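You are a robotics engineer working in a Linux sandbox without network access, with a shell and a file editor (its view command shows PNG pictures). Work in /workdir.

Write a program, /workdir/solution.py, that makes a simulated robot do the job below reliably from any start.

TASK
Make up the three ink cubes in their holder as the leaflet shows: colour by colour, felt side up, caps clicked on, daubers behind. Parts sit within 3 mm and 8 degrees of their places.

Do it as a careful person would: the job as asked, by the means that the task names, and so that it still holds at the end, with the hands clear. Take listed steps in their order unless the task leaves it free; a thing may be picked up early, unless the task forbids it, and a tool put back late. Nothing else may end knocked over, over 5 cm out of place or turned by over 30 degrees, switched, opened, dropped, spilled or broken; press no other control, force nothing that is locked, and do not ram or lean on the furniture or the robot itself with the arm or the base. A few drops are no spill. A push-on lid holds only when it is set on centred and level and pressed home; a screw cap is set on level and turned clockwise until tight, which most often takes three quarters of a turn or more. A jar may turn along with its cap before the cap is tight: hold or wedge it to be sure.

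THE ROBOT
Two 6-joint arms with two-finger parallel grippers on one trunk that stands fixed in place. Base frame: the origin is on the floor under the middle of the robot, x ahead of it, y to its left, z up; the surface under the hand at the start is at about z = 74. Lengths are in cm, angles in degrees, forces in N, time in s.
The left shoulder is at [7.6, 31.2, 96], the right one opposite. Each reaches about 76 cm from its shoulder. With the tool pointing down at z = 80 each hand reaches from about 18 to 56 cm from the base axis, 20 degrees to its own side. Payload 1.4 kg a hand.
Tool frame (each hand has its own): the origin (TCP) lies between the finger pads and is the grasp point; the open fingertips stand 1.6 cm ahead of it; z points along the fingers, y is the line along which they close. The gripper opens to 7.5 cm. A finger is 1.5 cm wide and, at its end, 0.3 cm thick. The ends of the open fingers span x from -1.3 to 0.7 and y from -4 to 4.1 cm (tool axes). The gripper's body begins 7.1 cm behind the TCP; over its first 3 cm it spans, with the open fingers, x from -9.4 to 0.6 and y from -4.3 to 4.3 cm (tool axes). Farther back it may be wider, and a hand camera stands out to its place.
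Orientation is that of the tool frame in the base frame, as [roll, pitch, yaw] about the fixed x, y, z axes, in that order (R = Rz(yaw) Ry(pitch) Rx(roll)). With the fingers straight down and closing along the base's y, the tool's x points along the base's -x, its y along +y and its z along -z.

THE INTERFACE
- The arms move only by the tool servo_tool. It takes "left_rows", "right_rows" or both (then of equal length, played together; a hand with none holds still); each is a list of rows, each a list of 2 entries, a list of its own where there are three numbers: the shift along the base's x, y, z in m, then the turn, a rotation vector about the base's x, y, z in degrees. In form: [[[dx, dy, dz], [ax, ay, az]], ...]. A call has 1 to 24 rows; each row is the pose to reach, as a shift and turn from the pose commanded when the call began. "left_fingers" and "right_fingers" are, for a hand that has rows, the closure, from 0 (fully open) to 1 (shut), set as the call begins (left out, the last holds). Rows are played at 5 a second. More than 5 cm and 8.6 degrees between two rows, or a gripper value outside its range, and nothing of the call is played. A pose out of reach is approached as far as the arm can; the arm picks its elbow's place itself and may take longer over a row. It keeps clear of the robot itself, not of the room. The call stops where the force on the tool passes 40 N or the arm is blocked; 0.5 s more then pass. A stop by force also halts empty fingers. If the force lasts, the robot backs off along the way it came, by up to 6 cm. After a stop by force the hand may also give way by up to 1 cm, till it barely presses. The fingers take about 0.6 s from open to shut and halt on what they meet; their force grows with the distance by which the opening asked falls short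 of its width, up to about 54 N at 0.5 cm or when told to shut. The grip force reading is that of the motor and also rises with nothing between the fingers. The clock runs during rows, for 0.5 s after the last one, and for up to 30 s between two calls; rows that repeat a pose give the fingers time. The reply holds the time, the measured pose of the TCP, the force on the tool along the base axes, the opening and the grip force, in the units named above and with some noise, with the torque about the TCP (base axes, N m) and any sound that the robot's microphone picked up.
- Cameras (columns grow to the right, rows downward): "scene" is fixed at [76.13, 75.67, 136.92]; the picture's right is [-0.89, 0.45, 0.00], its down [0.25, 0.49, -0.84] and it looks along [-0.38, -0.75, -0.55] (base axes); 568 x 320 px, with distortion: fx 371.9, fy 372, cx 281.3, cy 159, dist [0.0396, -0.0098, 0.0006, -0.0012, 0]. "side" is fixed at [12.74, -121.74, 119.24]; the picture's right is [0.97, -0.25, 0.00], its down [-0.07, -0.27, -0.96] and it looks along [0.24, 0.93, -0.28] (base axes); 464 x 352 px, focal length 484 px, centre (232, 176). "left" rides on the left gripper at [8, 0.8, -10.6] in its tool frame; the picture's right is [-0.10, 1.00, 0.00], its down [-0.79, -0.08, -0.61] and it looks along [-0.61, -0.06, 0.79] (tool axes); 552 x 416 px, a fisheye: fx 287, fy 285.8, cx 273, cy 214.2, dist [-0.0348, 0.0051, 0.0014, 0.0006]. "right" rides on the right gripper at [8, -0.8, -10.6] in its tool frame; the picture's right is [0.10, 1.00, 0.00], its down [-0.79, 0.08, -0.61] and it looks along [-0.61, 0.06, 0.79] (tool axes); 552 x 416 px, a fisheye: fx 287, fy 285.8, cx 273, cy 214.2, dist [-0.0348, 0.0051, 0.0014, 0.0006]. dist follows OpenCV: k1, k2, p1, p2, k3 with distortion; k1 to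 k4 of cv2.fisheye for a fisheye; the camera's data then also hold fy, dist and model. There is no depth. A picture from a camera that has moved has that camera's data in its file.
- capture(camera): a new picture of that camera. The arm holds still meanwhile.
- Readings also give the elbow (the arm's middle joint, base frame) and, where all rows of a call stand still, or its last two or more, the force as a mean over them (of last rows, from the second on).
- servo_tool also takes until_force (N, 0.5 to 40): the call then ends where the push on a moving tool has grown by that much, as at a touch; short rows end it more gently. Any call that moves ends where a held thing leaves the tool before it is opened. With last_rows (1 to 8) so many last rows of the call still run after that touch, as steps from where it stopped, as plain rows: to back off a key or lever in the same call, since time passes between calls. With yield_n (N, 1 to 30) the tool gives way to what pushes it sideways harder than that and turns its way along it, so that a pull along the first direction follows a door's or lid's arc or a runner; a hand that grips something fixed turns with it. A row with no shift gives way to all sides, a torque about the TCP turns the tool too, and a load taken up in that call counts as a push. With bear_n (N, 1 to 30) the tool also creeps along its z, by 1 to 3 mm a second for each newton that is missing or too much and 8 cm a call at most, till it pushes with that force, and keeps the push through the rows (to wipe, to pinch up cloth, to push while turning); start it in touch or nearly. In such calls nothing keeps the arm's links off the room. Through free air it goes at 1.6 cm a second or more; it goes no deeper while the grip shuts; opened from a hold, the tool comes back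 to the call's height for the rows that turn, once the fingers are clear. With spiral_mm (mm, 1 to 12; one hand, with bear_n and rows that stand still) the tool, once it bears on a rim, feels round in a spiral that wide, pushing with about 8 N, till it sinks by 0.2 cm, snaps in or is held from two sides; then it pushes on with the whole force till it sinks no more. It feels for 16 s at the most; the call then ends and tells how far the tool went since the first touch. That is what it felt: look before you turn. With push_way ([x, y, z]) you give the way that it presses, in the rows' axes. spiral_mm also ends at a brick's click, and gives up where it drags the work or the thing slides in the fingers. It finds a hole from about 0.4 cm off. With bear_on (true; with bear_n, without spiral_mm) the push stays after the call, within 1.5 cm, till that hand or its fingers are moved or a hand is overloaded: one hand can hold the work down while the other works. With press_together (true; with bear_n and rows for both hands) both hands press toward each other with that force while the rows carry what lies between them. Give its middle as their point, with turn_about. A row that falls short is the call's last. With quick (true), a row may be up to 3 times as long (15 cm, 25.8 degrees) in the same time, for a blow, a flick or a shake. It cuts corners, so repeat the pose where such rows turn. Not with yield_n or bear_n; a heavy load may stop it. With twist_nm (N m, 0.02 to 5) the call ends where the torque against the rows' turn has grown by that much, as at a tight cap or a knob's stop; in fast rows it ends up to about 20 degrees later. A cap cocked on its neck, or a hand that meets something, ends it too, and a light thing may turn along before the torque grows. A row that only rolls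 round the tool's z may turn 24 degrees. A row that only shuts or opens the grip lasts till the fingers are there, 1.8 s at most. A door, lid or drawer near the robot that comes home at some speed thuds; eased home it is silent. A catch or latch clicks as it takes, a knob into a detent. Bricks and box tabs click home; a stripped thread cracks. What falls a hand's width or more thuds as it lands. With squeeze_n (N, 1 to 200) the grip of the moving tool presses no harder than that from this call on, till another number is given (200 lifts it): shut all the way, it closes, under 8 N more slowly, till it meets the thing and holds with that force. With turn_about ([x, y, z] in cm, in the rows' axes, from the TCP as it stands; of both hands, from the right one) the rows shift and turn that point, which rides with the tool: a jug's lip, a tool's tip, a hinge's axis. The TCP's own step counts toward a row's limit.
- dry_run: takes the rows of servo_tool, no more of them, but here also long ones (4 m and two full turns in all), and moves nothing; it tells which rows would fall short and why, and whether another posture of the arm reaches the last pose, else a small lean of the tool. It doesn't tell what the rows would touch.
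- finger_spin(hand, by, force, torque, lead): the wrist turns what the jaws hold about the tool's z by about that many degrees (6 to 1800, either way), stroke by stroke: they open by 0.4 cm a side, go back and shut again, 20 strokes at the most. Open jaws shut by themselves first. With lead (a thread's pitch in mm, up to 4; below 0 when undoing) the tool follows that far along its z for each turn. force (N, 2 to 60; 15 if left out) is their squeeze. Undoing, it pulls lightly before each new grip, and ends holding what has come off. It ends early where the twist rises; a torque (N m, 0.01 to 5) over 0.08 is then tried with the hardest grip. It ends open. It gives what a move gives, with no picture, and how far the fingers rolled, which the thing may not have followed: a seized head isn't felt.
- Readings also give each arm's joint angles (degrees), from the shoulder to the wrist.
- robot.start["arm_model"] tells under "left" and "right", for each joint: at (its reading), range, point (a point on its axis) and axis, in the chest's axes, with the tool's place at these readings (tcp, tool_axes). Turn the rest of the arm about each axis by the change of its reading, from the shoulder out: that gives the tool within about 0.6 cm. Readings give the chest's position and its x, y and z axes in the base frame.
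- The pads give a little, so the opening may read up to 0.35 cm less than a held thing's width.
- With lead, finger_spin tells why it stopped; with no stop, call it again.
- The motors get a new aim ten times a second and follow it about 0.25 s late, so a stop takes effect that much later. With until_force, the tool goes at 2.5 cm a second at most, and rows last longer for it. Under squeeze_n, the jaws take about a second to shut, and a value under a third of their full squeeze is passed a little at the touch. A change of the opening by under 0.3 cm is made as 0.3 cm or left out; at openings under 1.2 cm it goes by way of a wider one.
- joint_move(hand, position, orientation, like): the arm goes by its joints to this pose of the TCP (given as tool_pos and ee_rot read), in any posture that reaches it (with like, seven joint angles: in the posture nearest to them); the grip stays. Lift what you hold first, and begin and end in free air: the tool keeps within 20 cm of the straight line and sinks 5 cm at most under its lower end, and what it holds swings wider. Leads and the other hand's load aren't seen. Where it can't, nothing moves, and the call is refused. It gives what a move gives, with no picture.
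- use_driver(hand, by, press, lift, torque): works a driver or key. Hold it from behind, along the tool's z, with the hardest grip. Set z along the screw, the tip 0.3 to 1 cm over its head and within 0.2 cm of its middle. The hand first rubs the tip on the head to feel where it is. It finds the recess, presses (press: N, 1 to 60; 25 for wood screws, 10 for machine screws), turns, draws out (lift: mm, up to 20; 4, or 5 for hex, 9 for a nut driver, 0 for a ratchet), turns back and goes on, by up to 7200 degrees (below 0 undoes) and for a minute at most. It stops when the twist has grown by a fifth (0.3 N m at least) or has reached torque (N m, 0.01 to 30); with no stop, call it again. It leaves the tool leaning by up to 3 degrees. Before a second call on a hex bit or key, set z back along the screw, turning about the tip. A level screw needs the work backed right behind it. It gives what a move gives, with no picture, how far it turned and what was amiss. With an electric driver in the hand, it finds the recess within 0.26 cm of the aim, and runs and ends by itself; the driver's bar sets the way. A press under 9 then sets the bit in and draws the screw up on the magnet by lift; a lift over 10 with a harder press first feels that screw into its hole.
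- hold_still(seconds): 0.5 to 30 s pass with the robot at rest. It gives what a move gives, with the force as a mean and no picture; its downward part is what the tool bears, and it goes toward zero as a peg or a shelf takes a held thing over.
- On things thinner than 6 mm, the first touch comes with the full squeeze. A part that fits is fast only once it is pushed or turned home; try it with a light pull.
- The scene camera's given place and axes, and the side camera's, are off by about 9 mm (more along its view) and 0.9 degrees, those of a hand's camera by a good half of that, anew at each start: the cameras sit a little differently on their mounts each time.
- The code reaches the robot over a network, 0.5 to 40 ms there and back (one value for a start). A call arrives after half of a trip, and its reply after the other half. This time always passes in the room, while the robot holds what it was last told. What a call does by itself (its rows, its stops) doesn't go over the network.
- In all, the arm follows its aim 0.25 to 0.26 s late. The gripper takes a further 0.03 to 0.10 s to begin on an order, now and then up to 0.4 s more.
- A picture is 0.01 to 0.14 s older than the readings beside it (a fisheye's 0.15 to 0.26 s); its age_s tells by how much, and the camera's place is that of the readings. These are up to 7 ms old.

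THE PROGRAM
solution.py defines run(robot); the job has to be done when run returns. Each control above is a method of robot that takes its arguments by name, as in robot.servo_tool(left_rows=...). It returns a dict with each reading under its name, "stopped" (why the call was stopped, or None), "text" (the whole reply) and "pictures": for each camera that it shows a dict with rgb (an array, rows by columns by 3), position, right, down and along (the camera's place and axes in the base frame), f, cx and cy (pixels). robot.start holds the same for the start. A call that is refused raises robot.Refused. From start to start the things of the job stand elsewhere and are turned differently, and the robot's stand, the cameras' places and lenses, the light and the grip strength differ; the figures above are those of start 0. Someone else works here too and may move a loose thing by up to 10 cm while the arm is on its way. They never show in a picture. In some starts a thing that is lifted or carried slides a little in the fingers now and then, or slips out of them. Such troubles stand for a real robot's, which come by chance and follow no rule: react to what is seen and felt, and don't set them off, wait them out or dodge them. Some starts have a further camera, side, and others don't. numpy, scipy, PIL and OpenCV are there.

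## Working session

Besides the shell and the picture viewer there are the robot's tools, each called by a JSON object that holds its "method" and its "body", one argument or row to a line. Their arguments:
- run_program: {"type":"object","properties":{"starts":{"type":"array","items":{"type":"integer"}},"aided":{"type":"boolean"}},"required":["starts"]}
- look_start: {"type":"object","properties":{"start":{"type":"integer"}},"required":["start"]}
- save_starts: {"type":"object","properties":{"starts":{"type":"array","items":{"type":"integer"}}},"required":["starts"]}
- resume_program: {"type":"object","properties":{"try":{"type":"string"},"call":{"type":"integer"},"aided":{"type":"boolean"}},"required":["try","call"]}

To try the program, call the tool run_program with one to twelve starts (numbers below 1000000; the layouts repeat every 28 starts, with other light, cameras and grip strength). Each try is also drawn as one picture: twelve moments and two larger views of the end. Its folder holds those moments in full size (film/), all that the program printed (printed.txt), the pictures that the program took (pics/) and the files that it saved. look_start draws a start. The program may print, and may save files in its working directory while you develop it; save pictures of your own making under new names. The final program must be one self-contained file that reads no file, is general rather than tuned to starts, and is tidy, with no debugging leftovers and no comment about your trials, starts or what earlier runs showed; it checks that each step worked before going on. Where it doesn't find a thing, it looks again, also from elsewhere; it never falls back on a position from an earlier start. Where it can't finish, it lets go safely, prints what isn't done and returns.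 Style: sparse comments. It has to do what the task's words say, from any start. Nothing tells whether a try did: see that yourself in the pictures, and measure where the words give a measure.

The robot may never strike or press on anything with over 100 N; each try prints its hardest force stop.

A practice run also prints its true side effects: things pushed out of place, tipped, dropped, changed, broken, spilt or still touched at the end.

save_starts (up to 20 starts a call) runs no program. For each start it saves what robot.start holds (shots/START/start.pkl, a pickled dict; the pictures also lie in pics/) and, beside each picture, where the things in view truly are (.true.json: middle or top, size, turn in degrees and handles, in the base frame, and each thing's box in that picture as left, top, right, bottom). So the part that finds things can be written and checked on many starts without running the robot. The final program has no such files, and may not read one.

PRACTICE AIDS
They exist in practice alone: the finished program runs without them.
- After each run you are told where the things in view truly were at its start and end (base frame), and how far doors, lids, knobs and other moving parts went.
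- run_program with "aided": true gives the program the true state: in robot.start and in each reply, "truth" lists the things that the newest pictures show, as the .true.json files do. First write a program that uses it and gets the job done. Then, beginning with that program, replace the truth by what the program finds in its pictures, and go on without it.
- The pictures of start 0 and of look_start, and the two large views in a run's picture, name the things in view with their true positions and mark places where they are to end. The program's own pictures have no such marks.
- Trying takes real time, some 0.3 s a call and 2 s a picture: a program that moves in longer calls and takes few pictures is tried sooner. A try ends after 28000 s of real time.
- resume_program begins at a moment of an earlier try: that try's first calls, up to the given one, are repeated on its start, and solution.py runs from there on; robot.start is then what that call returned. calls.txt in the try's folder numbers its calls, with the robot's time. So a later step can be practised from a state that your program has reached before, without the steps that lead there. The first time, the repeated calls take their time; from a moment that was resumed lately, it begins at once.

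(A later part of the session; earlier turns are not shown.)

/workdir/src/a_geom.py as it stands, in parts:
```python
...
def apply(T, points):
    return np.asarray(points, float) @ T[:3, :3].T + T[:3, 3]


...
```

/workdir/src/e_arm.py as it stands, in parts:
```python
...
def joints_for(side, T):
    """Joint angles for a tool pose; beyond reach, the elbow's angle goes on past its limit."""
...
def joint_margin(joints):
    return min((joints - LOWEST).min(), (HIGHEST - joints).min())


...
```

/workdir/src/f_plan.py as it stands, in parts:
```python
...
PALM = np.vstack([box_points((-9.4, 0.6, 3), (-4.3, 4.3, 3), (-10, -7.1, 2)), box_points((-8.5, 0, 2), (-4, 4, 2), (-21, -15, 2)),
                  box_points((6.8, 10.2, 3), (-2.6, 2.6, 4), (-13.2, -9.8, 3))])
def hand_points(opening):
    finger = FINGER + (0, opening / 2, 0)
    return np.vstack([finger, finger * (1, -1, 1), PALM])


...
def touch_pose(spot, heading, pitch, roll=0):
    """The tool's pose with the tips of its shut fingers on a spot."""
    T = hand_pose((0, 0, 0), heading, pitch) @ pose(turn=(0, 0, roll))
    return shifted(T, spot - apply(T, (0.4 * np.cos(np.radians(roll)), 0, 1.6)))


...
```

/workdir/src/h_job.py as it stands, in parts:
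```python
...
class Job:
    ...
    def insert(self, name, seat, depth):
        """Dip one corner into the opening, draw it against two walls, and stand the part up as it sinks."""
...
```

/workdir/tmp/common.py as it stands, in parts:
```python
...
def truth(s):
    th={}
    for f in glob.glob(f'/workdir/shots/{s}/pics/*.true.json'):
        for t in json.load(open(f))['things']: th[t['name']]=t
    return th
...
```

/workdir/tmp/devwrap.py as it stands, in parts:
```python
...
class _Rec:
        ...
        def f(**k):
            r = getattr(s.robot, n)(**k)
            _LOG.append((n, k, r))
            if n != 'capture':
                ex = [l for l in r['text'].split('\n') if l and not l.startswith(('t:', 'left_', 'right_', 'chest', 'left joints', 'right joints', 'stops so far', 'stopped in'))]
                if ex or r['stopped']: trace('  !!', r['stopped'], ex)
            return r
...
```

```bash
cd /workdir && cat src/c_view.py src/d_find.py
```

```text
# ---------------------------------------------------------------- pictures

WOOD, WHITE, GRIPPER, NONE = 3, 4, 5, 6


class View:
    """A hand camera's picture, balanced on the table's white and sorted by colour."""

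    def __init__(self, picture, camera):
        self.camera = camera
        self.focal = np.array([picture['f'], picture['fy']])
        self.centre = np.array([picture['cx'], picture['cy']])
        self.dist = np.asarray(picture['dist'], float)
        rgb = picture['rgb'].astype(np.float32)
        self.size = np.array(rgb.shape[1::-1])
        x, y = np.meshgrid(np.arange(20, self.size[0] - 20, 5), np.arange(5, self.size[1], 5))
        spots = self.on_level(np.stack([x, y], -1), TABLE)
        tones = rgb[y, x][(abs(spots[..., 0] - 50) < 30) & (abs(spots[..., 1]) < 55)]
        tones = tones if len(tones) > 200 else rgb[y, x].reshape(-1, 3)
        tones = tones[tones.min(1) > 0.62 * tones.max(1)]
        rgb /= np.median(tones[tones.sum(1) >= np.percentile(tones.sum(1), 60)], 0)
        self.light = rgb ** 2.2
        hue, sat, value = cv2.split(cv2.cvtColor(cv2.GaussianBlur(rgb, (0, 0), 0.6), cv2.COLOR_RGB2HSV))
        chroma = sat * value
        label = np.full(hue.shape, NONE, np.uint8)
        label[(sat < 0.2) & (value > 0.5)] = WHITE
        label[(hue >= 28.5) & (hue < 48) & (sat > 0.22) & (chroma > 0.08)] = WOOD
        label[(hue > 158) & (hue < 200) & (sat > 0.3) & (chroma > 0.07)] = 0
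        label[(hue > 245) & (hue < 305) & (sat > 0.24) & (chroma > 0.07)] = 1
        label[(hue > 10) & (hue < 28.5) & (sat > 0.45) & (chroma > 0.15)] = 2
        dark = (label == NONE) & (value < 0.5) & (chroma < 0.1)
        dark = cv2.morphologyEx(dark.astype(np.uint8), cv2.MORPH_OPEN, np.ones((3, 3)))
        _, blobs, stats, _ = cv2.connectedComponentsWithStats(dark)
        large = stats[:, cv2.CC_STAT_AREA] > 1500
        large[0] = False
        label[large[blobs]] = GRIPPER
        self.label = label
        self.masked = cv2.dilate((label == GRIPPER).astype(np.uint8), np.ones((5, 5)))
        self.masked[[0, 1, 2, -3, -2, -1]] = self.masked[:, [0, 1, 2, -3, -2, -1]] = 1

    def project(self, points):
        """Pixels of points given in the camera's frame."""
        r = np.hypot(points[..., 0], points[..., 1]) + 1e-12
        angle = np.arctan2(r, points[..., 2])
        bent = angle * np.polyval(np.r_[self.dist[::-1], 1], angle ** 2)
        return points[..., :2] * (bent / r)[..., None] * self.focal + self.centre

    def pixels(self, points):
        return self.project(apply(inv(self.camera), points))

    def rays(self, pixels):
        flat = (np.asarray(pixels, float) - self.centre) / self.focal
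        bent = np.linalg.norm(flat, axis=-1) + 1e-12
        angle = bent
        for _ in range(5):
            angle = bent / np.polyval(np.r_[self.dist[::-1], 1], angle ** 2)
        return np.concatenate([flat * (np.sin(angle) / bent)[..., None], np.cos(angle)[..., None]], -1)

    def on_level(self, pixels, z):
        rays = self.rays(pixels) @ self.camera[:3, :3].T
        return self.camera[:3, 3] + rays * ((z - self.camera[2, 3]) / np.minimum(rays[..., 2], -1e-3))[..., None]

    def at(self, image, pixels):
        index = np.clip(np.rint(pixels).astype(int), 0, self.size - 1)
        return image[index[..., 1], index[..., 0]]

    def share(self, *labels):
        return cv2.GaussianBlur(np.isin(self.label, labels).astype(np.float32), (0, 0), 0.8)

    def normals(self, points, directions):
        """Pixels and picture normals of edge points given in the camera's frame."""
        pixels = self.project(points)
        along = unit(self.project(points + 0.01 * directions) - pixels)
        return pixels, along[:, ::-1] * (1, -1)

    def profiles(self, image, pixels, normals, span):
        """The image's slope across each edge, in half-pixel steps."""
        steps = np.arange(-span - 2.5, span + 2.6, 0.5)
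        lines = pixels[:, None] + steps[:, None] * normals[:, None]
        along = normals[:, None, ::-1] * (1, -1)
        values = np.mean([cv2.remap(image, (lines + k * along).astype(np.float32), None, cv2.INTER_CUBIC)
                          for k in (-1.5, -0.5, 0.5, 1.5)], 0)
        return steps[4:-4], values, 2 * ndimage.gaussian_filter1d(values, 1.3, axis=1, order=1)[:, 4:-4]

    def find_outline(self, share, pixels, normals, span):
        """Offsets at which a colour ends along the outward normals, and their weights."""
        steps, _, slope = self.profiles(share, pixels, normals, span)
        offsets, height = peaks(steps, -slope * (1 - 0.3 * abs(steps) / span))
        found = pixels + (offsets[:, None] + 1) * normals
        return offsets, ((height > 0.12) & (self.at(self.masked, found) == 0)).astype(float)

    def find_edges(self, pixels, normals, span):
        """Offsets of the sharpest change of any colour near the pixels, and their weights."""
        steps, values, slope = self.profiles(self.light, pixels, normals, span)
        offsets, height = peaks(steps, np.linalg.norm(slope, axis=2))
        contrast = height / (np.linalg.norm(values, axis=2).mean(1) + 0.03)
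        return offsets, np.clip((contrast - 0.04) / 0.2, 0, 1) * (self.at(self.masked, pixels) == 0)


def peaks(steps, curves):
    inner = curves[:, 1:-1]
    tops = np.where((inner >= curves[:, :-2]) & (inner >= curves[:, 2:]), inner, 0)
    rows, i = np.arange(len(curves)), tops.argmax(1) + 1
    a, b, c = curves[rows, i - 1], curves[rows, i], curves[rows, i + 1]
    return steps[i] + 0.5 * np.clip(0.5 * (c - a) / np.maximum(2 * b - a - c, 1e-9), -0.5, 0.5), tops.max(1)


def hull_of(view, T, cloud):
    pixels = view.project(apply(T, cloud)).astype(np.float32)
    order = cv2.convexHull(pixels, returnPoints=False)[:, 0]
    return cloud[order], pixels[order]


def outline(view, T, cloud, step=4.0):
    """Points and directions round the silhouette of a convex cloud; their picture normals face out."""
    hull, pixels = hull_of(view, T, cloud)
    sides = np.roll(hull, -1, 0) - hull
    lengths = np.linalg.norm(np.roll(pixels, -1, 0) - pixels, axis=1)
    ends = np.cumsum(lengths)
    marks = np.linspace(0, ends[-1], int(np.clip(ends[-1] / step, 24, 90)), endpoint=False)
    i = np.searchsorted(ends, marks, side='right')
    return np.c_[hull[i] + sides[i] * (1 - (ends[i] - marks) / lengths[i])[:, None], unit(sides[i])]


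def depth_in(view, T, cloud, points):
    hull = hull_of(view, T, cloud)[1]
    return np.array([cv2.pointPolygonTest(hull, p, True) for p in view.project(apply(T, points)).tolist()])


def silhouette(view, T, pieces):
    rows = []
    for piece in pieces:
        edges = outline(view, T, piece)
        for other in pieces:
            if other is not piece:
                edges = edges[depth_in(view, T, other, edges[:, :3]) < -0.7]
        rows.append(edges)
    return np.vstack(rows)


def visible_edges(view, T, shape):
    lines = shape.lines[((inv(T)[:3, 3] - shape.lines[:, :3]) * shape.lines[:, 6:]).sum(1) > 0]
    inside = depth_in(view, T, np.vstack(shape.pieces), lines[:, :3]) > 3.5
    return np.vstack([silhouette(view, T, shape.pieces), lines[inside, :6]])


def hidden_by(view, points, obstacles):
    """Which points (camera's frame) lie behind the gripper or one of the (pose, box) pairs (base frame)."""
    hidden = view.at(view.masked, view.project(points)) > 0
    for T, box in obstacles:
        back = inv(T) @ view.camera
        hidden |= blocked(apply(back, points), back[:3, 3], box, 0.1)
    return hidden


class Fit:
    """A pose in the camera's frame, how many edge points were found for it, and how many were sought."""

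    def __init__(self, T, found=0, sought=1, information=None):
        self.T, self.found, self.sought, self.information = T, found, sought, information
        self.share = found / max(sought, 1)


def fit_edges(view, prior, sigma, measure, spans, start=None):
    """Move a pose (camera's frame) onto the picture's edges; sigma is the prior's spread in its own axes."""
    fit = Fit(prior if start is None else start)
    stiffness = 1 / np.asarray(sigma, float)
    for span in spans:
        points, targets, normals, weights, sought = measure(fit.T, span)
        if (weights > 0).sum() < 6:
            return Fit(fit.T, 0, sought)
        x = twist(inv(prior) @ fit.T)

        def misses(x):
            return ((view.project(apply(prior @ pose(x[:3], x[3:]), points)) - targets) * normals).sum(1)

        slopes = np.array([misses(x + 1e-3 * e) - misses(x) for e in np.eye(6)]).T * 1e3
        for softness in (span / 2, span / 3, span / 5, span / 5):
            r = misses(x)
            w = weights / (1 + (r / softness) ** 2) / (0.35 * span) ** 2
            information = slopes.T @ (slopes * w[:, None])
            x = x - np.linalg.solve(information + np.diag(stiffness ** 2), slopes.T @ (w * r) + stiffness ** 2 * x)
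        found = ((abs(misses(x)) < 0.45 * span) & (weights > 0)).sum()
        fit = Fit(prior @ pose(x[:3], x[3:]), found, sought, information)
    return fit


def part_measure(view, name, obstacles=()):
    shape, label = SHAPES[name.kind], COLOURS.index(name.colour)
    share = view.share(label, WOOD) if name.kind == 'dauber' else view.share(label)

    def measure(T, span):
        coarse = span > 1.5
        edges = silhouette(view, T, shape.pieces) if coarse else visible_edges(view, T, shape)
        points = apply(T, edges[:, :3])
        pixels, normals = view.normals(points, edges[:, 3:] @ T[:3, :3].T)
        offsets, weights = view.find_outline(share, pixels, normals, span) if coarse else view.find_edges(pixels, normals, span)
        seen = ~hidden_by(view, points, obstacles)
        return edges[:, :3], pixels + offsets[:, None] * normals, normals, weights * seen, seen.sum()

    return measure


def holder_measure(view, obstacles=()):
    shares = [view.share(label) for label in range(3)]

    def measure(T, span):
        points = apply(T, FRAME_EDGES[:, :3])
        pixels, normals = view.normals(points, FRAME_EDGES[:, 3:6] @ T[:3, :3].T)
        width = ((view.project(points + FRAME * FRAME_EDGES[:, 6:] @ T[:3, :3].T) - pixels) * normals).sum(1)
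        normals = normals * np.sign(width)[:, None]
        offsets, weights = np.zeros((2, len(points)))
        for label, share in enumerate(shares):
            own = FRAME_COLOURS == label
            if span > 1.5:
                offsets[own], weights[own] = view.find_outline(share, pixels[own], normals[own], span)
            else:
                offsets[own], weights[own] = view.find_edges(pixels[own], normals[own], span)
        seen = ~hidden_by(view, points, obstacles) & (abs(width) > (1.5 if span > 1.5 else 2.8))
        return FRAME_EDGES[:, :3], pixels + offsets[:, None] * normals, normals, weights * seen, seen.sum()

    return measure


# ---------------------------------------------------------------- finding things

def find_holder(view):
    """A rough pose of the holder, from the pattern of its frames on a map of the table."""
    cell = 0.25
    x, y = np.meshgrid(np.arange(22, 80, cell), np.arange(-50, 50, cell), indexing='ij')
    pixels = view.pixels(np.stack([x, y, np.full(x.shape, HOLDER_TOP)], -1)).astype(np.float32)
    maps = [cv2.GaussianBlur(cv2.remap(view.share(label), pixels, None, cv2.INTER_LINEAR), (0, 0), 1.5)
            for label in range(4)]
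    spots = np.stack(np.meshgrid(*[np.arange(-16, 16.1, cell)] * 2, indexing='ij'), -1)
    best = (-np.inf, None)
    for yaw in range(-24, 25, 6):
        for stretch in ((0.8, 0.9), (0.9, 0.95), (1, 1), (1.12, 1.06), (1.25, 1.12)):
            local = spots / stretch @ upright(0, 0, 0, yaw)[:2, :2]
            plate = ((local > PLATE[0, :2]) & (local < PLATE[1, :2])).all(-1)
            score = 0.3 * cv2.matchTemplate(maps[WOOD], (plate - 0.4 * ~plate).astype(np.float32), cv2.TM_CCORR) / plate.sum()
            for label, colour in enumerate(COLOURS):
                rings = sum(abs(abs(local - (row, COLUMN[colour])).max(-1) - half - FRAME / 2) < FRAME / 2
                            for row, half in POCKETS).astype(np.float32)
                score += cv2.matchTemplate(maps[label], rings / rings.sum() - plate / np.float32(plate.sum()), cv2.TM_CCORR)
            i, j = np.unravel_index(score.argmax(), score.shape)
            best = max(best, (score[i, j], (x[i, j] + 16, y[i, j] + 16, HOLDER_TOP, yaw)))
    return upright(*best[1])


def fit_holder(view, guess, spread, obstacles=()):
    """The holder's pose in the camera's frame; spread is the guess's error in cm."""
    prior = inv(view.camera) @ guess
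    spans = [s for s in (20, 14, 10, 7) if s < 1.5 * spread * view.focal[0] / np.linalg.norm(prior[:3, 3])]
    sigma = spread * np.array([1, 1, 1, 2, 2, 2])
    return fit_edges(view, prior, sigma, holder_measure(view, obstacles), spans + [5, 4, 2.5, 1.5, 1.5, 1.5])


def fit_part(view, name, guess, sigma, obstacles=(), spans=(8, 5, 3, 1.5, 1.5, 1.5)):
    """A part's fit, with its pose in the base frame."""
    fit = fit_edges(view, inv(view.camera) @ guess, sigma, part_measure(view, name, obstacles), spans)
    fit.T = view.camera @ fit.T
    return fit


def centroid(polygon):
    m = cv2.moments(polygon)
    return np.array([m['m10'], m['m01']]) / max(m['m00'], 1e-9)


def match_blob(view, blob, kind):
    """How well a part standing on the table explains a convex blob, and that part's pose."""
    cloud, back = SHAPES[kind].coloured, inv(view.camera)
    level = TABLE + (cloud[:, 2].min() + cloud[:, 2].max()) / 2
    middle, area = centroid(blob), cv2.contourArea(blob)
    place = aim = view.on_level(middle, level)

    def seen_at(yaw):
        return hull_of(view, back @ upright(*place[:2], TABLE, yaw), cloud)[1]

    def overlap(yaw):
        hull = seen_at(yaw)
        common = cv2.intersectConvexConvex((hull + middle - centroid(hull)).astype(np.float32), blob)[0]
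        return common / (area + cv2.contourArea(hull) - common)

    if not 0.55 < area / max(cv2.contourArea(seen_at(0)), 1) < 1.6:
        return 0.0, None
    yaw = 0 if kind == 'dauber' else max(range(0, 90, 15), key=overlap)
    yaw = 0 if kind == 'dauber' else max(range(yaw - 9, yaw + 10, 3), key=overlap)
    place = 2 * aim - view.on_level(centroid(seen_at(yaw)), level)
    return overlap(yaw), upright(*place[:2], TABLE, yaw)


def marks_agree(view, T, kind):
    """Caps have a white disc, daubers a wooden shaft; bases and felts have neither."""
    shape = SHAPES[kind]
    top = view.at(view.label, view.pixels(apply(T, circle_edges(0.5, shape.height)[:, :3])))
    if kind == 'dauber':
        shaft = view.pixels(apply(T, [(0, 0, z) for z in np.arange(0, 3, 0.2)]))
        shaft = view.at(view.label, shaft)
        return 0.8 + 0.2 * min(3 * np.mean(shaft == WOOD), 1)
    return 1 - 0.5 * abs(np.mean(top > 2) - (kind == 'cap'))


def sight_parts(view):
    """Yields name, pose and score of whatever looks like a part on the table."""
    for label, colour in enumerate(COLOURS):
        mask = cv2.morphologyEx((view.label == label).astype(np.uint8), cv2.MORPH_OPEN, np.ones((2, 2)), anchor=(0, 0))
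        mask = np.roll(mask, (1, 1), (0, 1))
        for contour in cv2.findContours(mask, cv2.RETR_EXTERNAL, cv2.CHAIN_APPROX_NONE)[0]:
            points = contour[:, 0]
            if len(points) < 20 or view.at(view.masked, points).mean() > 0.08:
                continue
            blob = cv2.convexHull(np.vstack([points + 0.5 * n for n in AXES[:, :2]]).astype(np.float32))[:, 0]
            x, y, _ = view.on_level(centroid(blob), TABLE + 1)
            if not (12 < x < 90 and abs(y) < 62):
                continue
            solidity = min(1.06 * cv2.contourArea(contour) / max(cv2.contourArea(cv2.convexHull(contour)), 1), 1)
            matches = [(*match_blob(view, blob, kind), kind) for kind in KINDS]
            matches = [(score * solidity * marks_agree(view, T, kind), kind, T) for score, T, kind in matches if score]
            if matches:
                score, kind, T = max(matches, key=lambda m: m[0])
                if score > 0.7:
                    yield Name(colour, kind), T, score


def find_tip(view, guess):
    """The pixel of a fingertip, which points up in the picture."""
    zoom, half = 4, 24
    shade = cv2.getRectSubPix(view.light.max(2), (2 * half + 1,) * 2, tuple(guess))
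    dark = cv2.resize(shade, None, fx=zoom, fy=zoom, interpolation=cv2.INTER_CUBIC) < 0.45 * np.percentile(shade, 75)
    blobs, _ = ndimage.label(dark)
    root = np.bincount(blobs[-1], minlength=2)[1:].argmax() + 1
    y, x = np.nonzero(blobs == root)
    if len(y) == 0 or y.min() == 0:
        return None
    return guess - half + (np.array([x[y < y.min() + 2 * zoom].mean(), y.min() - 0.5]) + 0.5) / zoom - 0.5
```

```bash
cd /workdir && cat tmp/devwrap.py tmp/tr.sh tmp/m1.py tmp/show.py tmp/replay.py tmp/common.py; ls runs | tail -20; ls tmp
```

```text
import pickle, time, traceback, io
np.set_printoptions(precision=2, suppress=True, linewidth=200, floatmode='fixed')
_run = run
_TRACE = []; _LOG = []
def trace(*a, level=1):
    b = io.StringIO(); print(*a, file=b, end=''); _TRACE.append('%s%4d %s' % ('.' if level > 1 else ' ', len(_LOG) - 1, b.getvalue()))
class _Rec:
    def __init__(s, robot):
        s.robot = robot; s.start = robot.start; s.Refused = robot.Refused; _LOG.append(('start', {}, robot.start))
    def __getattr__(s, n):
        def f(**k):
            r = getattr(s.robot, n)(**k)
            _LOG.append((n, k, r))
            if n != 'capture':
                ex = [l for l in r['text'].split('\n') if l and not l.startswith(('t:', 'left_', 'right_', 'chest', 'left joints', 'right joints', 'stops so far', 'stopped in'))]
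                if ex or r['stopped']: trace('  !!', r['stopped'], ex)
            return r
        return f
def run(robot):
    del _TRACE[:], _LOG[:]
    rec = _Rec(robot); t0 = time.process_time()
    try: _run(rec)
    except Exception: print(traceback.format_exc()); trace(traceback.format_exc())
    print('calls', len(_LOG), 'pics', sum(l[0] == 'capture' for l in _LOG), 'cpu %.0f' % (time.process_time() - t0))
    if 'fake' not in robot.start:
        pickle.dump(_LOG, open('log.pkl', 'wb')); open('trace.txt', 'w').write('\n'.join(_TRACE) + '\n')
#!/bin/bash
# tr.sh RUN... : the unusual lines of a trace
for r in "$@"; do echo "== $r"; grep -v '^\.' /workdir/runs/$r/trace.txt | grep -E 'TROUBLE|!!|DOUBT|noted|gap|unsettled|drag|SLID|survey|sight |holder |Error|File|set down' | grep -v 'heard: snap' | cut -c1-170; done
from dev import *
run=sys.argv[1]; a,b=int(sys.argv[2]),int(sys.argv[3])
L=rlog(run)
for i,h,k,c0,c,prev,r in moves(L):
    if a<=i<=b:
        R=rpose(r,h)
        print(i,h[0],'n',len(k[h+'_rows']),'t %.1f'%r['t'],'cmd',c[:3,3],'rd',R[:3,3],'gap %.2f %.1f'%gap(c,R),'F',r[h+'_contact_force'],'w',r[h+'_width'],'q',np.round(r[h+'_joint angles'],0))
# show.py RUN i j k ... : pictures with the fits made on them (red: guess, green: result)
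from dev import *
import os
run=sys.argv[1]
if not os.path.exists(f'/workdir/runs/{run}/views.pkl'): os.system(f'python replay.py {run} >/dev/null')
L=rlog(run); F=fits(run); V=pickle.load(open(f'/workdir/runs/{run}/views.pkl','rb')); ims=[]
full='full' in sys.argv; lab='lab' in sys.argv; bare='bare' in sys.argv
for i in [int(a) for a in sys.argv[2:] if a.isdigit()]:
    while L[i][0]!='capture': i-=1
    v=fview(L,V[i]); z=1.1 if full else 2.0
    im=cv2.resize(showlab(v) if lab else disp(v),None,fx=z,fy=z,interpolation=cv2.INTER_CUBIC)
    def dots(px,c):
        for p in px: cv2.circle(im,tuple(np.rint(((p+.5)*z-.5)*16).astype(int)),12,c,-1,cv2.LINE_AA,4)
    for f in F:
        if f['i']!=i or bare: continue
        if f['fn']=='fit_holder':
            dots(v.pixels(apply(f['args'][0],FRAME_EDGES[:,:3])),(255,0,0)); dots(v.project(apply(f['T'],FRAME_EDGES[:,:3])),(0,255,0))
        else:
            sh=SHAPES[f['args'][0][1]]
            for T,c in ((f['args'][1],(255,0,0)),(f['T'],(0,255,0))):
                T=inv(f['camera'])@T; dots(v.project(apply(T,visible_edges(v,T,sh)[:,:3])),c)
    im=np.ascontiguousarray(im[::-1,::-1])
    if not full: im=im[int(110*z):int(390*z),int(130*z):int(430*z)].copy()
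    cv2.putText(im,str(i),(5,25),0,.8,(255,255,0),2); ims.append(im)
tile(ims,min(3,len(ims)),'a.png')
# replay a logged run through the solution.py stored with it, collecting the fits it made
import sys,pickle,io,contextlib
def replay(run):
    src=open(f'/workdir/runs/{run}/solution.py').read(); src=src[:src.index('import pickle, time, traceback')]
    G={'trace':lambda *a,**k:None}; exec(compile(src,'old','exec'),G); L=pickle.load(open(f'/workdir/runs/{run}/log.pkl','rb'))
    class Fake:
        start=L[0][2]; i=0
        class Refused(Exception): pass
        def __getattr__(s,n):
            def f(**k):
                Fake.i+=1; assert L[Fake.i][0]==n,(Fake.i,n); return L[Fake.i][2]
            return f
    F=[]; V={}; look=G['Arm'].look
    def plain(x):
        if type(x).__name__=='Name': return tuple(x)
        return x
    def look2(self):
        v=look(self); v.index=Fake.i; v.tool=self.tool; v.hand=self.hand; v.width=self.width
        sc=jobs[0].scene
        V[Fake.i]=dict(i=Fake.i,hand=self.hand,camera=v.camera.copy(),tool=v.tool,holder=None if sc.holder is None else sc.holder.copy(),loose={tuple(n):T.copy() for n,T in sc.loose.items()},seated=[tuple(n) for n in sc.seated],errors=self.errors.copy()); return v
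    G['Arm'].look=look2
    for fn in ('fit_part','fit_holder'):
        def wrap(fn=fn,f=G[fn]):
            def g(view,*a,**k):
                r=f(view,*a,**k)
                F.append(dict(fn=fn,by=sys._getframe(1).f_code.co_name,i=view.index,camera=view.camera.copy(),tool=view.tool,hand=view.hand,width=view.width,args=[plain(x) for x in a],kw=k,T=r.T.copy(),found=r.found,sought=r.sought)); return r
            G[fn]=g
        wrap()
    jobs=[]; init=G['Job'].__init__
    def init2(s,r): jobs.append(s); init(s,r)
    G['Job'].__init__=init2
    with contextlib.redirect_stdout(io.StringIO()):
        try: G['run'](Fake())
        except Exception as e: print(repr(e),file=sys.stderr)
    pickle.dump(F,open(f'/workdir/runs/{run}/fits.pkl','wb')); pickle.dump(V,open(f'/workdir/runs/{run}/views.pkl','wb')); return F,jobs[0]
if __name__=='__main__':
    for run in sys.argv[1:]:
        F,job=replay(run); print(run,len(F))
        for a in job.arms: print(a.errors.round(2).tolist())
import pickle,json,glob,numpy as np,cv2
from scipy.spatial.transform import Rotation as Rot
np.set_printoptions(precision=2,suppress=True,linewidth=170)
def load(s): return pickle.load(open(f'/workdir/shots/{s}/start.pkl','rb'))
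def truth(s):
    th={}
    for f in glob.glob(f'/workdir/shots/{s}/pics/*.true.json'):
        for t in json.load(open(f))['things']: th[t['name']]=t
    return th
class Cam:
    def __init__(s,pic):
        s.p=np.array(pic['position'],float); R=np.array([pic['right'],pic['down'],pic['along']]).T
        u,_,v=np.linalg.svd(R); s.R=u@v
        s.f=np.array([pic['f'],pic.get('fy',pic['f'])]); s.c=np.array([pic['cx'],pic['cy']]); s.model=pic.get('model'); s.k=np.array(pic.get('dist',[0]*5),float); s.rgb=pic.get('rgb')
    def proj(s,P):
        X=(np.asarray(P,float)-s.p)@s.R
        return s.projc(X)
    def projc(s,X):
        if s.model=='fisheye':
            r=np.hypot(X[...,0],X[...,1])+1e-12; t=np.arctan2(r,X[...,2]); t2=t*t; k=s.k
            d=t*(1+t2*(k[0]+t2*(k[1]+t2*(k[2]+t2*k[3]))))
            return X[...,:2]*(d/r)[...,None]*s.f+s.c
        x,y=X[...,0]/X[...,2],X[...,1]/X[...,2]; r2=x*x+y*y; k=s.k; g=1+r2*(k[0]+r2*(k[1]+r2*k[4]))
        return np.stack([x*g+2*k[2]*x*y+k[3]*(r2+2*x*x),y*g+k[2]*(r2+2*y*y)+2*k[3]*x*y],-1)*s.f+s.c
def rect(cam,z,x0,x1,y0,y1,res=20):
    xs=np.arange(x1,x0,-1/res); ys=np.arange(y1,y0,-1/res)
    X,Y=np.meshgrid(xs,ys,indexing='ij'); uv=cam.proj(np.stack([X,Y,X*0+z],-1)).astype(np.float32)
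    return cv2.remap(cam.rgb,uv[...,0],uv[...,1],cv2.INTER_CUBIC)
007_start0
008_start0
009_start0
010_start0
011_start0
012_start1
012_start2
013_start1
013_start2
014_start1
015_start1
015_start2
016_start2
017_start1
017_start3
017_start4
017_start5
017_start6
017_start7
018_start5
a.png
b.png
col.py
common.py
crops.py
dev.py
devwrap.py
dims.py
exp1.py
exp2.py
exp3.py
exp4.py
exp5.py
exp_block.py
exp_burst.py
exp_osc.py
grid.py
hf.pkl
hfit.py
kin.py
kin2.py
l1.py
l10.py
l11.py
l2.py
l3.py
l4.py
l5.py
l6.py
l7.py
l8.py
l9.py
lag.py
lib0.py
m1.png
m1.py
m2.png
m2.py
m3.py
m4.py
m5.py
m6.py
m7.py
mont.py
pf.pkl
replay.py
scale.py
show.py
src_v1
t1.py
t10.py
t11.py
t12.py
t2.py
t3.py
t4.py
t5.py
t6.py
t7.py
t8.py
t9.py
tipcal.py
tr.sh
```

```bash
cd /workdir && cat tmp/dev.py; ls runs/017_start1; cat runs/017_start1/printed.txt | head -30; python - <<'E'
import sys; sys.path.insert(0,'tmp')
from common import *
for s in range(28):
    th=truth(s)
    h=[t for n,t in th.items() if 'holder' in n]
    print(s, [ (n,t) for n,t in th.items() if 'holder' in n][0][1].get('middle',None) if h else None, len(th))
print(json.dumps(list(truth(0).values())[:3])[:1200])
E
```

```text
import glob,sys,pickle,json
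_src=''.join(open(f).read() for f in sorted(glob.glob('/workdir/src/[a-z]_*.py')))
exec(compile(_src,'sol','exec'))
def trace(*a,level=1): pass
np.set_printoptions(precision=2,suppress=True,linewidth=170)
from common import load,truth
def campose(p):
    T=np.eye(4); u,_,v=np.linalg.svd(np.array([p['right'],p['down'],p['along']]).T); T[:3,:3]=u@v; T[:3,3]=p['position']; return T
def tkey(n):
    w=n.split(); return Name(w[0],{'base':'base','insert':'felt','cap':'cap','dauber':'dauber'}.get(w[-1]))
def tpose(t): return upright(t['centre'][0],t['centre'][1],t['foot_top_z'][0],t['yaw'])
def showlab(v):
    return np.array([[0,160,160],[160,60,200],[255,110,0],[150,120,60],[255,255,255],[40,40,40],[128,128,128]],np.uint8)[v.label]
def disp(v): return (np.clip(v.light**(1/2.2)*.85,0,1)*255).astype(np.uint8)
def crop_fit(v,T,measure,half=60,z=3,span=1.5,centre=(0,0,1)):
    pts,tg,n,w,_=measure(T,span); px=v.project(apply(T,pts)); c=np.rint(v.project(apply(T,[centre]))[0])
    M=np.array([[-z,0,(c[0]+half)*z],[0,-z,(c[1]+half)*z]],float); im=cv2.warpAffine(disp(v),M,(2*half*z,2*half*z),flags=cv2.INTER_CUBIC)
    for p,t,ww in zip(px,tg,w):
        cv2.circle(im,tuple(np.rint((M[:,:2]@p+M[:,2])*16).astype(int)),16,(0,255,0) if ww>0 and np.linalg.norm(p-t)<.45*span else (255,0,0) if ww>0 else (0,0,255),-1,cv2.LINE_AA,4)
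    return im
def tile(ims,cols,out):
    H=max(i.shape[0] for i in ims); W=max(i.shape[1] for i in ims); ims=[cv2.copyMakeBorder(i,0,H-i.shape[0],0,W-i.shape[1],0) for i in ims]
    while len(ims)%cols: ims.append(ims[0]*0)
    cv2.imwrite(out,np.vstack([np.hstack(ims[i:i+cols]) for i in range(0,len(ims),cols)])[:,:,::-1])
def rlog(run): return pickle.load(open(f'/workdir/runs/{run}/log.pkl','rb'))
def rpose(r,h):
    T=pose(r[h+'_tool_pos']); T[:3,:3]=Rotation.from_euler('xyz',r[h+'_ee_rot'],degrees=True).as_matrix(); return T
def moves(L):
    cmd={h:rpose(L[0][2],h) for h in SIDE}; prev=L[0][2]
    for i,(n,k,r) in enumerate(L):
        if n!='servo_tool': continue
        for h in SIDE:
            if h+'_rows' in k:
                d,a=k[h+'_rows'][-1]; c0=cmd[h]; c=pose(turn=a)@c0; c[:3,3]=c0[:3,3]+np.array(d)*100; cmd[h]=c
                if r['stopped'] or 'bear_n' in k: cmd[h]=rpose(r,h)
                yield i,h,k,c0,c,prev,r
        prev=r
def fits(run): return pickle.load(open(f'/workdir/runs/{run}/fits.pkl','rb'))
def fview(L,f): return View(L[f['i']][2]['pictures'][f['hand']],f['camera'])
calls.txt
film
film.png
log.pkl
pics
printed.txt
solution.py
trace.txt
purple felt: the grip has to be planned anew
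calls 562 pics 120 cpu 14
0 None 12
1 None 12
2 None 12
3 None 12
4 None 12
5 None 12
6 None 12
7 None 12
8 None 12
9 None 12
10 None 12
11 None 12
12 None 12
13 None 12
14 None 12
15 None 12
16 None 12
17 None 12
18 None 12
19 None 12
20 None 12
21 None 12
22 None 12
23 None 12
24 None 12
25 None 12
26 None 12
27 None 12
[{"name": "orange cube base", "centre": [42.3, -41.5, 75.0], "size": [4.0, 4.0, 2.1], "yaw": 44.0, "tilt": 0, "foot_top_z": [74.0, 76.1], "box": [-23, 225, -11, 243]}, {"name": "orange felt insert", "centre": [57.5, -22.2, 74.7], "size": [2.8, 2.8, 1.5], "yaw": 8.0, "tilt": 0, "foot_top_z": [74.0, 75.5], "box": [32, 265, 46, 278]}, {"name": "orange ink dauber", "centre": [49.3, 17.0, 76.4], "size": [2.2, 2.2, 4.8], "yaw": -2.0, "tilt": 0, "foot_top_z": [74.0, 78.7], "box": [119, 240, 137, 265]}]
```

View /workdir/start0/pics/000_scene.png

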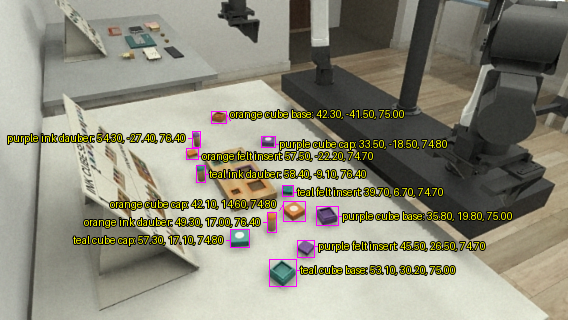

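```bash
cd /workdir/tmp && awk '$1+0>=120 && $1+0<=172 || $2+0>=120 && $2+0<=172' ../runs/017_start7/trace.txt | cut -c1-150 | head -60; python m1.py 017_start7 128 140 | cut -c1-190
```

```text
  123       gap 0.77 0.68
. 124    sight 64 64 [ 0.62 -1.01 -0.06  0.18 -0.16  0.12] z 74.34
  124   pick left [71.17 20.67 76.72] heading 9 pitch 45 open 5.8 cost 4.1
  125       gap 0.75 0.37
. 127       gap 0.33 0.65
. 128       gap 0.28 0.33
  129    noted purple base [73.39 20.44 74.00] was [71.80 20.78 74.34] 0.42
. 129    sight 74 75 [ 0.36 -0.47  0.35  0.19 -0.44 -0.18] z 74.69
. 130       gap 0.20 0.29
. 131       gap 0.03 0.30
  132    noted purple base [74.25 20.19 74.00] was [72.23 20.36 74.69] 0.31
. 132    sight 71 72 [ 0.34 -0.32  0.03  0.29 -1.01  0.04] z 74.72
  133       gap 0.88 1.32
  134       gap 1.50 1.95
  135       gap 0.90 1.25
. 136       gap 0.56 0.90
  137       gap 0.74 1.39
  138       gap 1.53 2.76
  139       gap 3.21 5.05
  139   TROUBLE something is in the way
  140   drag left [72.62 20.10 74.72] (np.float64(-8.453913612220468), 38, np.float64(-90.0))
. 141       gap 0.24 0.05
. 144       gap 0.10 0.07
. 145       gap 0.28 0.49
. 146    sight 51 51 [ 0.39  0.55 -0.36  0.18 -0.16  0.27] z 74.36
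  146    by [-1.97  1.54  0.00] (np.float64(-7.911575639979939), 42, np.float64(-90.0))
. 147       gap 0.42 0.48
. 148       gap 0.47 0.47
  152       gap 0.83 0.68
. 153    sight 56 56 [-1.13 -0.22 -0.07  0.15 -0.19 -1.91] z 74.29
  153   pick left [69.29 21.76 76.74] heading 8 pitch 40 open 5.8 cost 3.6
  154       gap 0.76 0.34
. 156       gap 0.43 0.99
. 157       gap 0.16 0.33
. 158    sight 74 74 [ 0.35 -0.55  0.27  0.31 -0.29 -0.43] z 74.56
. 159       gap 0.19 0.36
. 160    sight 78 78 [ 0.05 -0.15  0.07  0.37 -0.72  0.25] z 74.63
. 161       gap 0.47 0.49
. 162       gap 0.53 0.61
  163       gap 0.71 0.55
. 164       gap 0.66 0.75
. 165       gap 0.32 0.37
. 166       gap 0.09 0.32
. 167       gap 0.10 0.38
. 168       gap 0.30 0.33
. 169       gap 0.69 0.76
  169       unsettled 0.86 0.92
  169   TROUBLE something is in the way
  170   pick left [69.71 21.11 77.01] heading 7 pitch 45 open 5.8 cost 3.7
. 171       gap 0.47 0.73
128 l n 7 t 247.6 cmd [72.24 20.79 81.93] rd [72.06 20.9  81.75] gap 0.28 0.3 F [-0.6, -0.4, -0.1] w 7.49 q [ 10.  74.   0.  33.  27. 105.  19.]
130 l n 9 t 250.0 cmd [72.69 20.31 79.41] rd [72.66 20.45 79.27] gap 0.20 0.3 F [-1.7, 0.6, -0.1] w 5.78 q [ 11.  80.   0.  27.  27. 105.  19.]
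131 l n 5 t 251.5 cmd [72.72 20.27 79.65] rd [72.71 20.29 79.64] gap 0.03 0.3 F [-1.3, 0.7, -0.7] w 5.78 q [ 11.  80.   0.  26.  28. 106.  19.]
133 l n 9 t 253.8 cmd [72.98 20.11 77.39] rd [72.45 20.27 76.72] gap 0.88 1.3 F [-9.8, 2.3, 3.9] w 5.78 q [ 11.  85.   0.  23.  28. 106.  19.]
134 l n 6 t 255.6 cmd [73.31 20.03 77.99] rd [72.53 20.29 76.74] gap 1.50 1.9 F [-10.0, 3.1, 3.1] w 5.78 q [ 11.  85.   0.  23.  28. 106.  19.]
135 l n 6 t 257.3 cmd [72.98 20.05 77.35] rd [72.42 20.22 76.68] gap 0.90 1.3 F [-11.2, 2.4, 5.0] w 5.78 q [ 11.  85.   0.  23.  28. 106.  19.]
136 l n 7 t 259.2 cmd [72.44 20.17 76.23] rd [72.66 20.25 76.73] gap 0.56 0.9 F [-0.3, -0.3, 1.8] w 5.78 q [ 11.  86.   0.  21.  28. 106.  19.]
137 l n 5 t 260.7 cmd [72.21 20.18 75.94] rd [72.57 20.24 76.59] gap 0.74 1.4 F [-10.2, 1.6, 5.3] w 5.78 q [ 11.  85.   0.  22.  28. 106.  19.]
138 l n 6 t 262.4 cmd [71.75 20.25 75.23] rd [72.53 20.28 76.55] gap 1.53 2.8 F [-10.6, 1.7, 6.4] w 5.78 q [ 11.  85.   0.  23.  27. 106.  19.]
139 l n 8 t 264.5 cmd [70.84 20.39 73.81] rd [72.6  20.22 76.49] gap 3.21 5.0 F [-7.4, 1.5, 9.4] w 5.78 q [ 11.  87.   0.  20.  29. 106.  19.]
140 l n 8 t 266.7 cmd [72.24 20.27 80.5 ] rd [71.86 20.4  79.61] gap 0.98 1.1 F [3.5, -0.5, 1.1] w 5.78 q [ 11.  80.   0.  26.  31. 106.  19.]
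```

```bash
cd /workdir/tmp && cat > r1.py <<'E'
from dev import *
for roll in (0,-90,90):
  out=[]
  for pitch in (0,15,30,40,45,54,62,70,76):
    best=0
    for r in np.arange(40,82,0.1):
        T=touch_pose(np.array([6+r,30,75.0]),0,pitch,roll); q=joints_for(1,T)
        if q[2]>36 and joint_margin(q)>6: best=r; low=apply(T,hand_points(0)[-len(PALM):])[:,2].min()-74
    out.append('%d:%.1f(%.1f)'%(pitch,best,low))
  print(roll,*out)
E
python r1.py
```

```text
0 0:47.6(9.7) 15:54.4(9.4) 30:61.1(6.0) 40:65.4(3.4) 45:67.3(2.1) 54:70.5(-0.2) 62:72.8(-2.3) 70:74.5(-4.3) 76:75.3(-5.8)
-90 0:52.2(9.7) 15:58.9(8.3) 30:65.2(6.4) 40:68.9(4.9) 45:70.5(4.1) 54:72.8(2.6) 62:74.3(1.3) 70:75.0(-0.1) 76:75.1(-1.1)
90 0:52.2(9.7) 15:58.9(8.3) 30:65.2(6.4) 40:68.9(4.9) 45:70.5(4.1) 54:72.8(2.6) 62:74.3(1.3) 70:75.0(-0.1) 76:75.1(-1.1)
```

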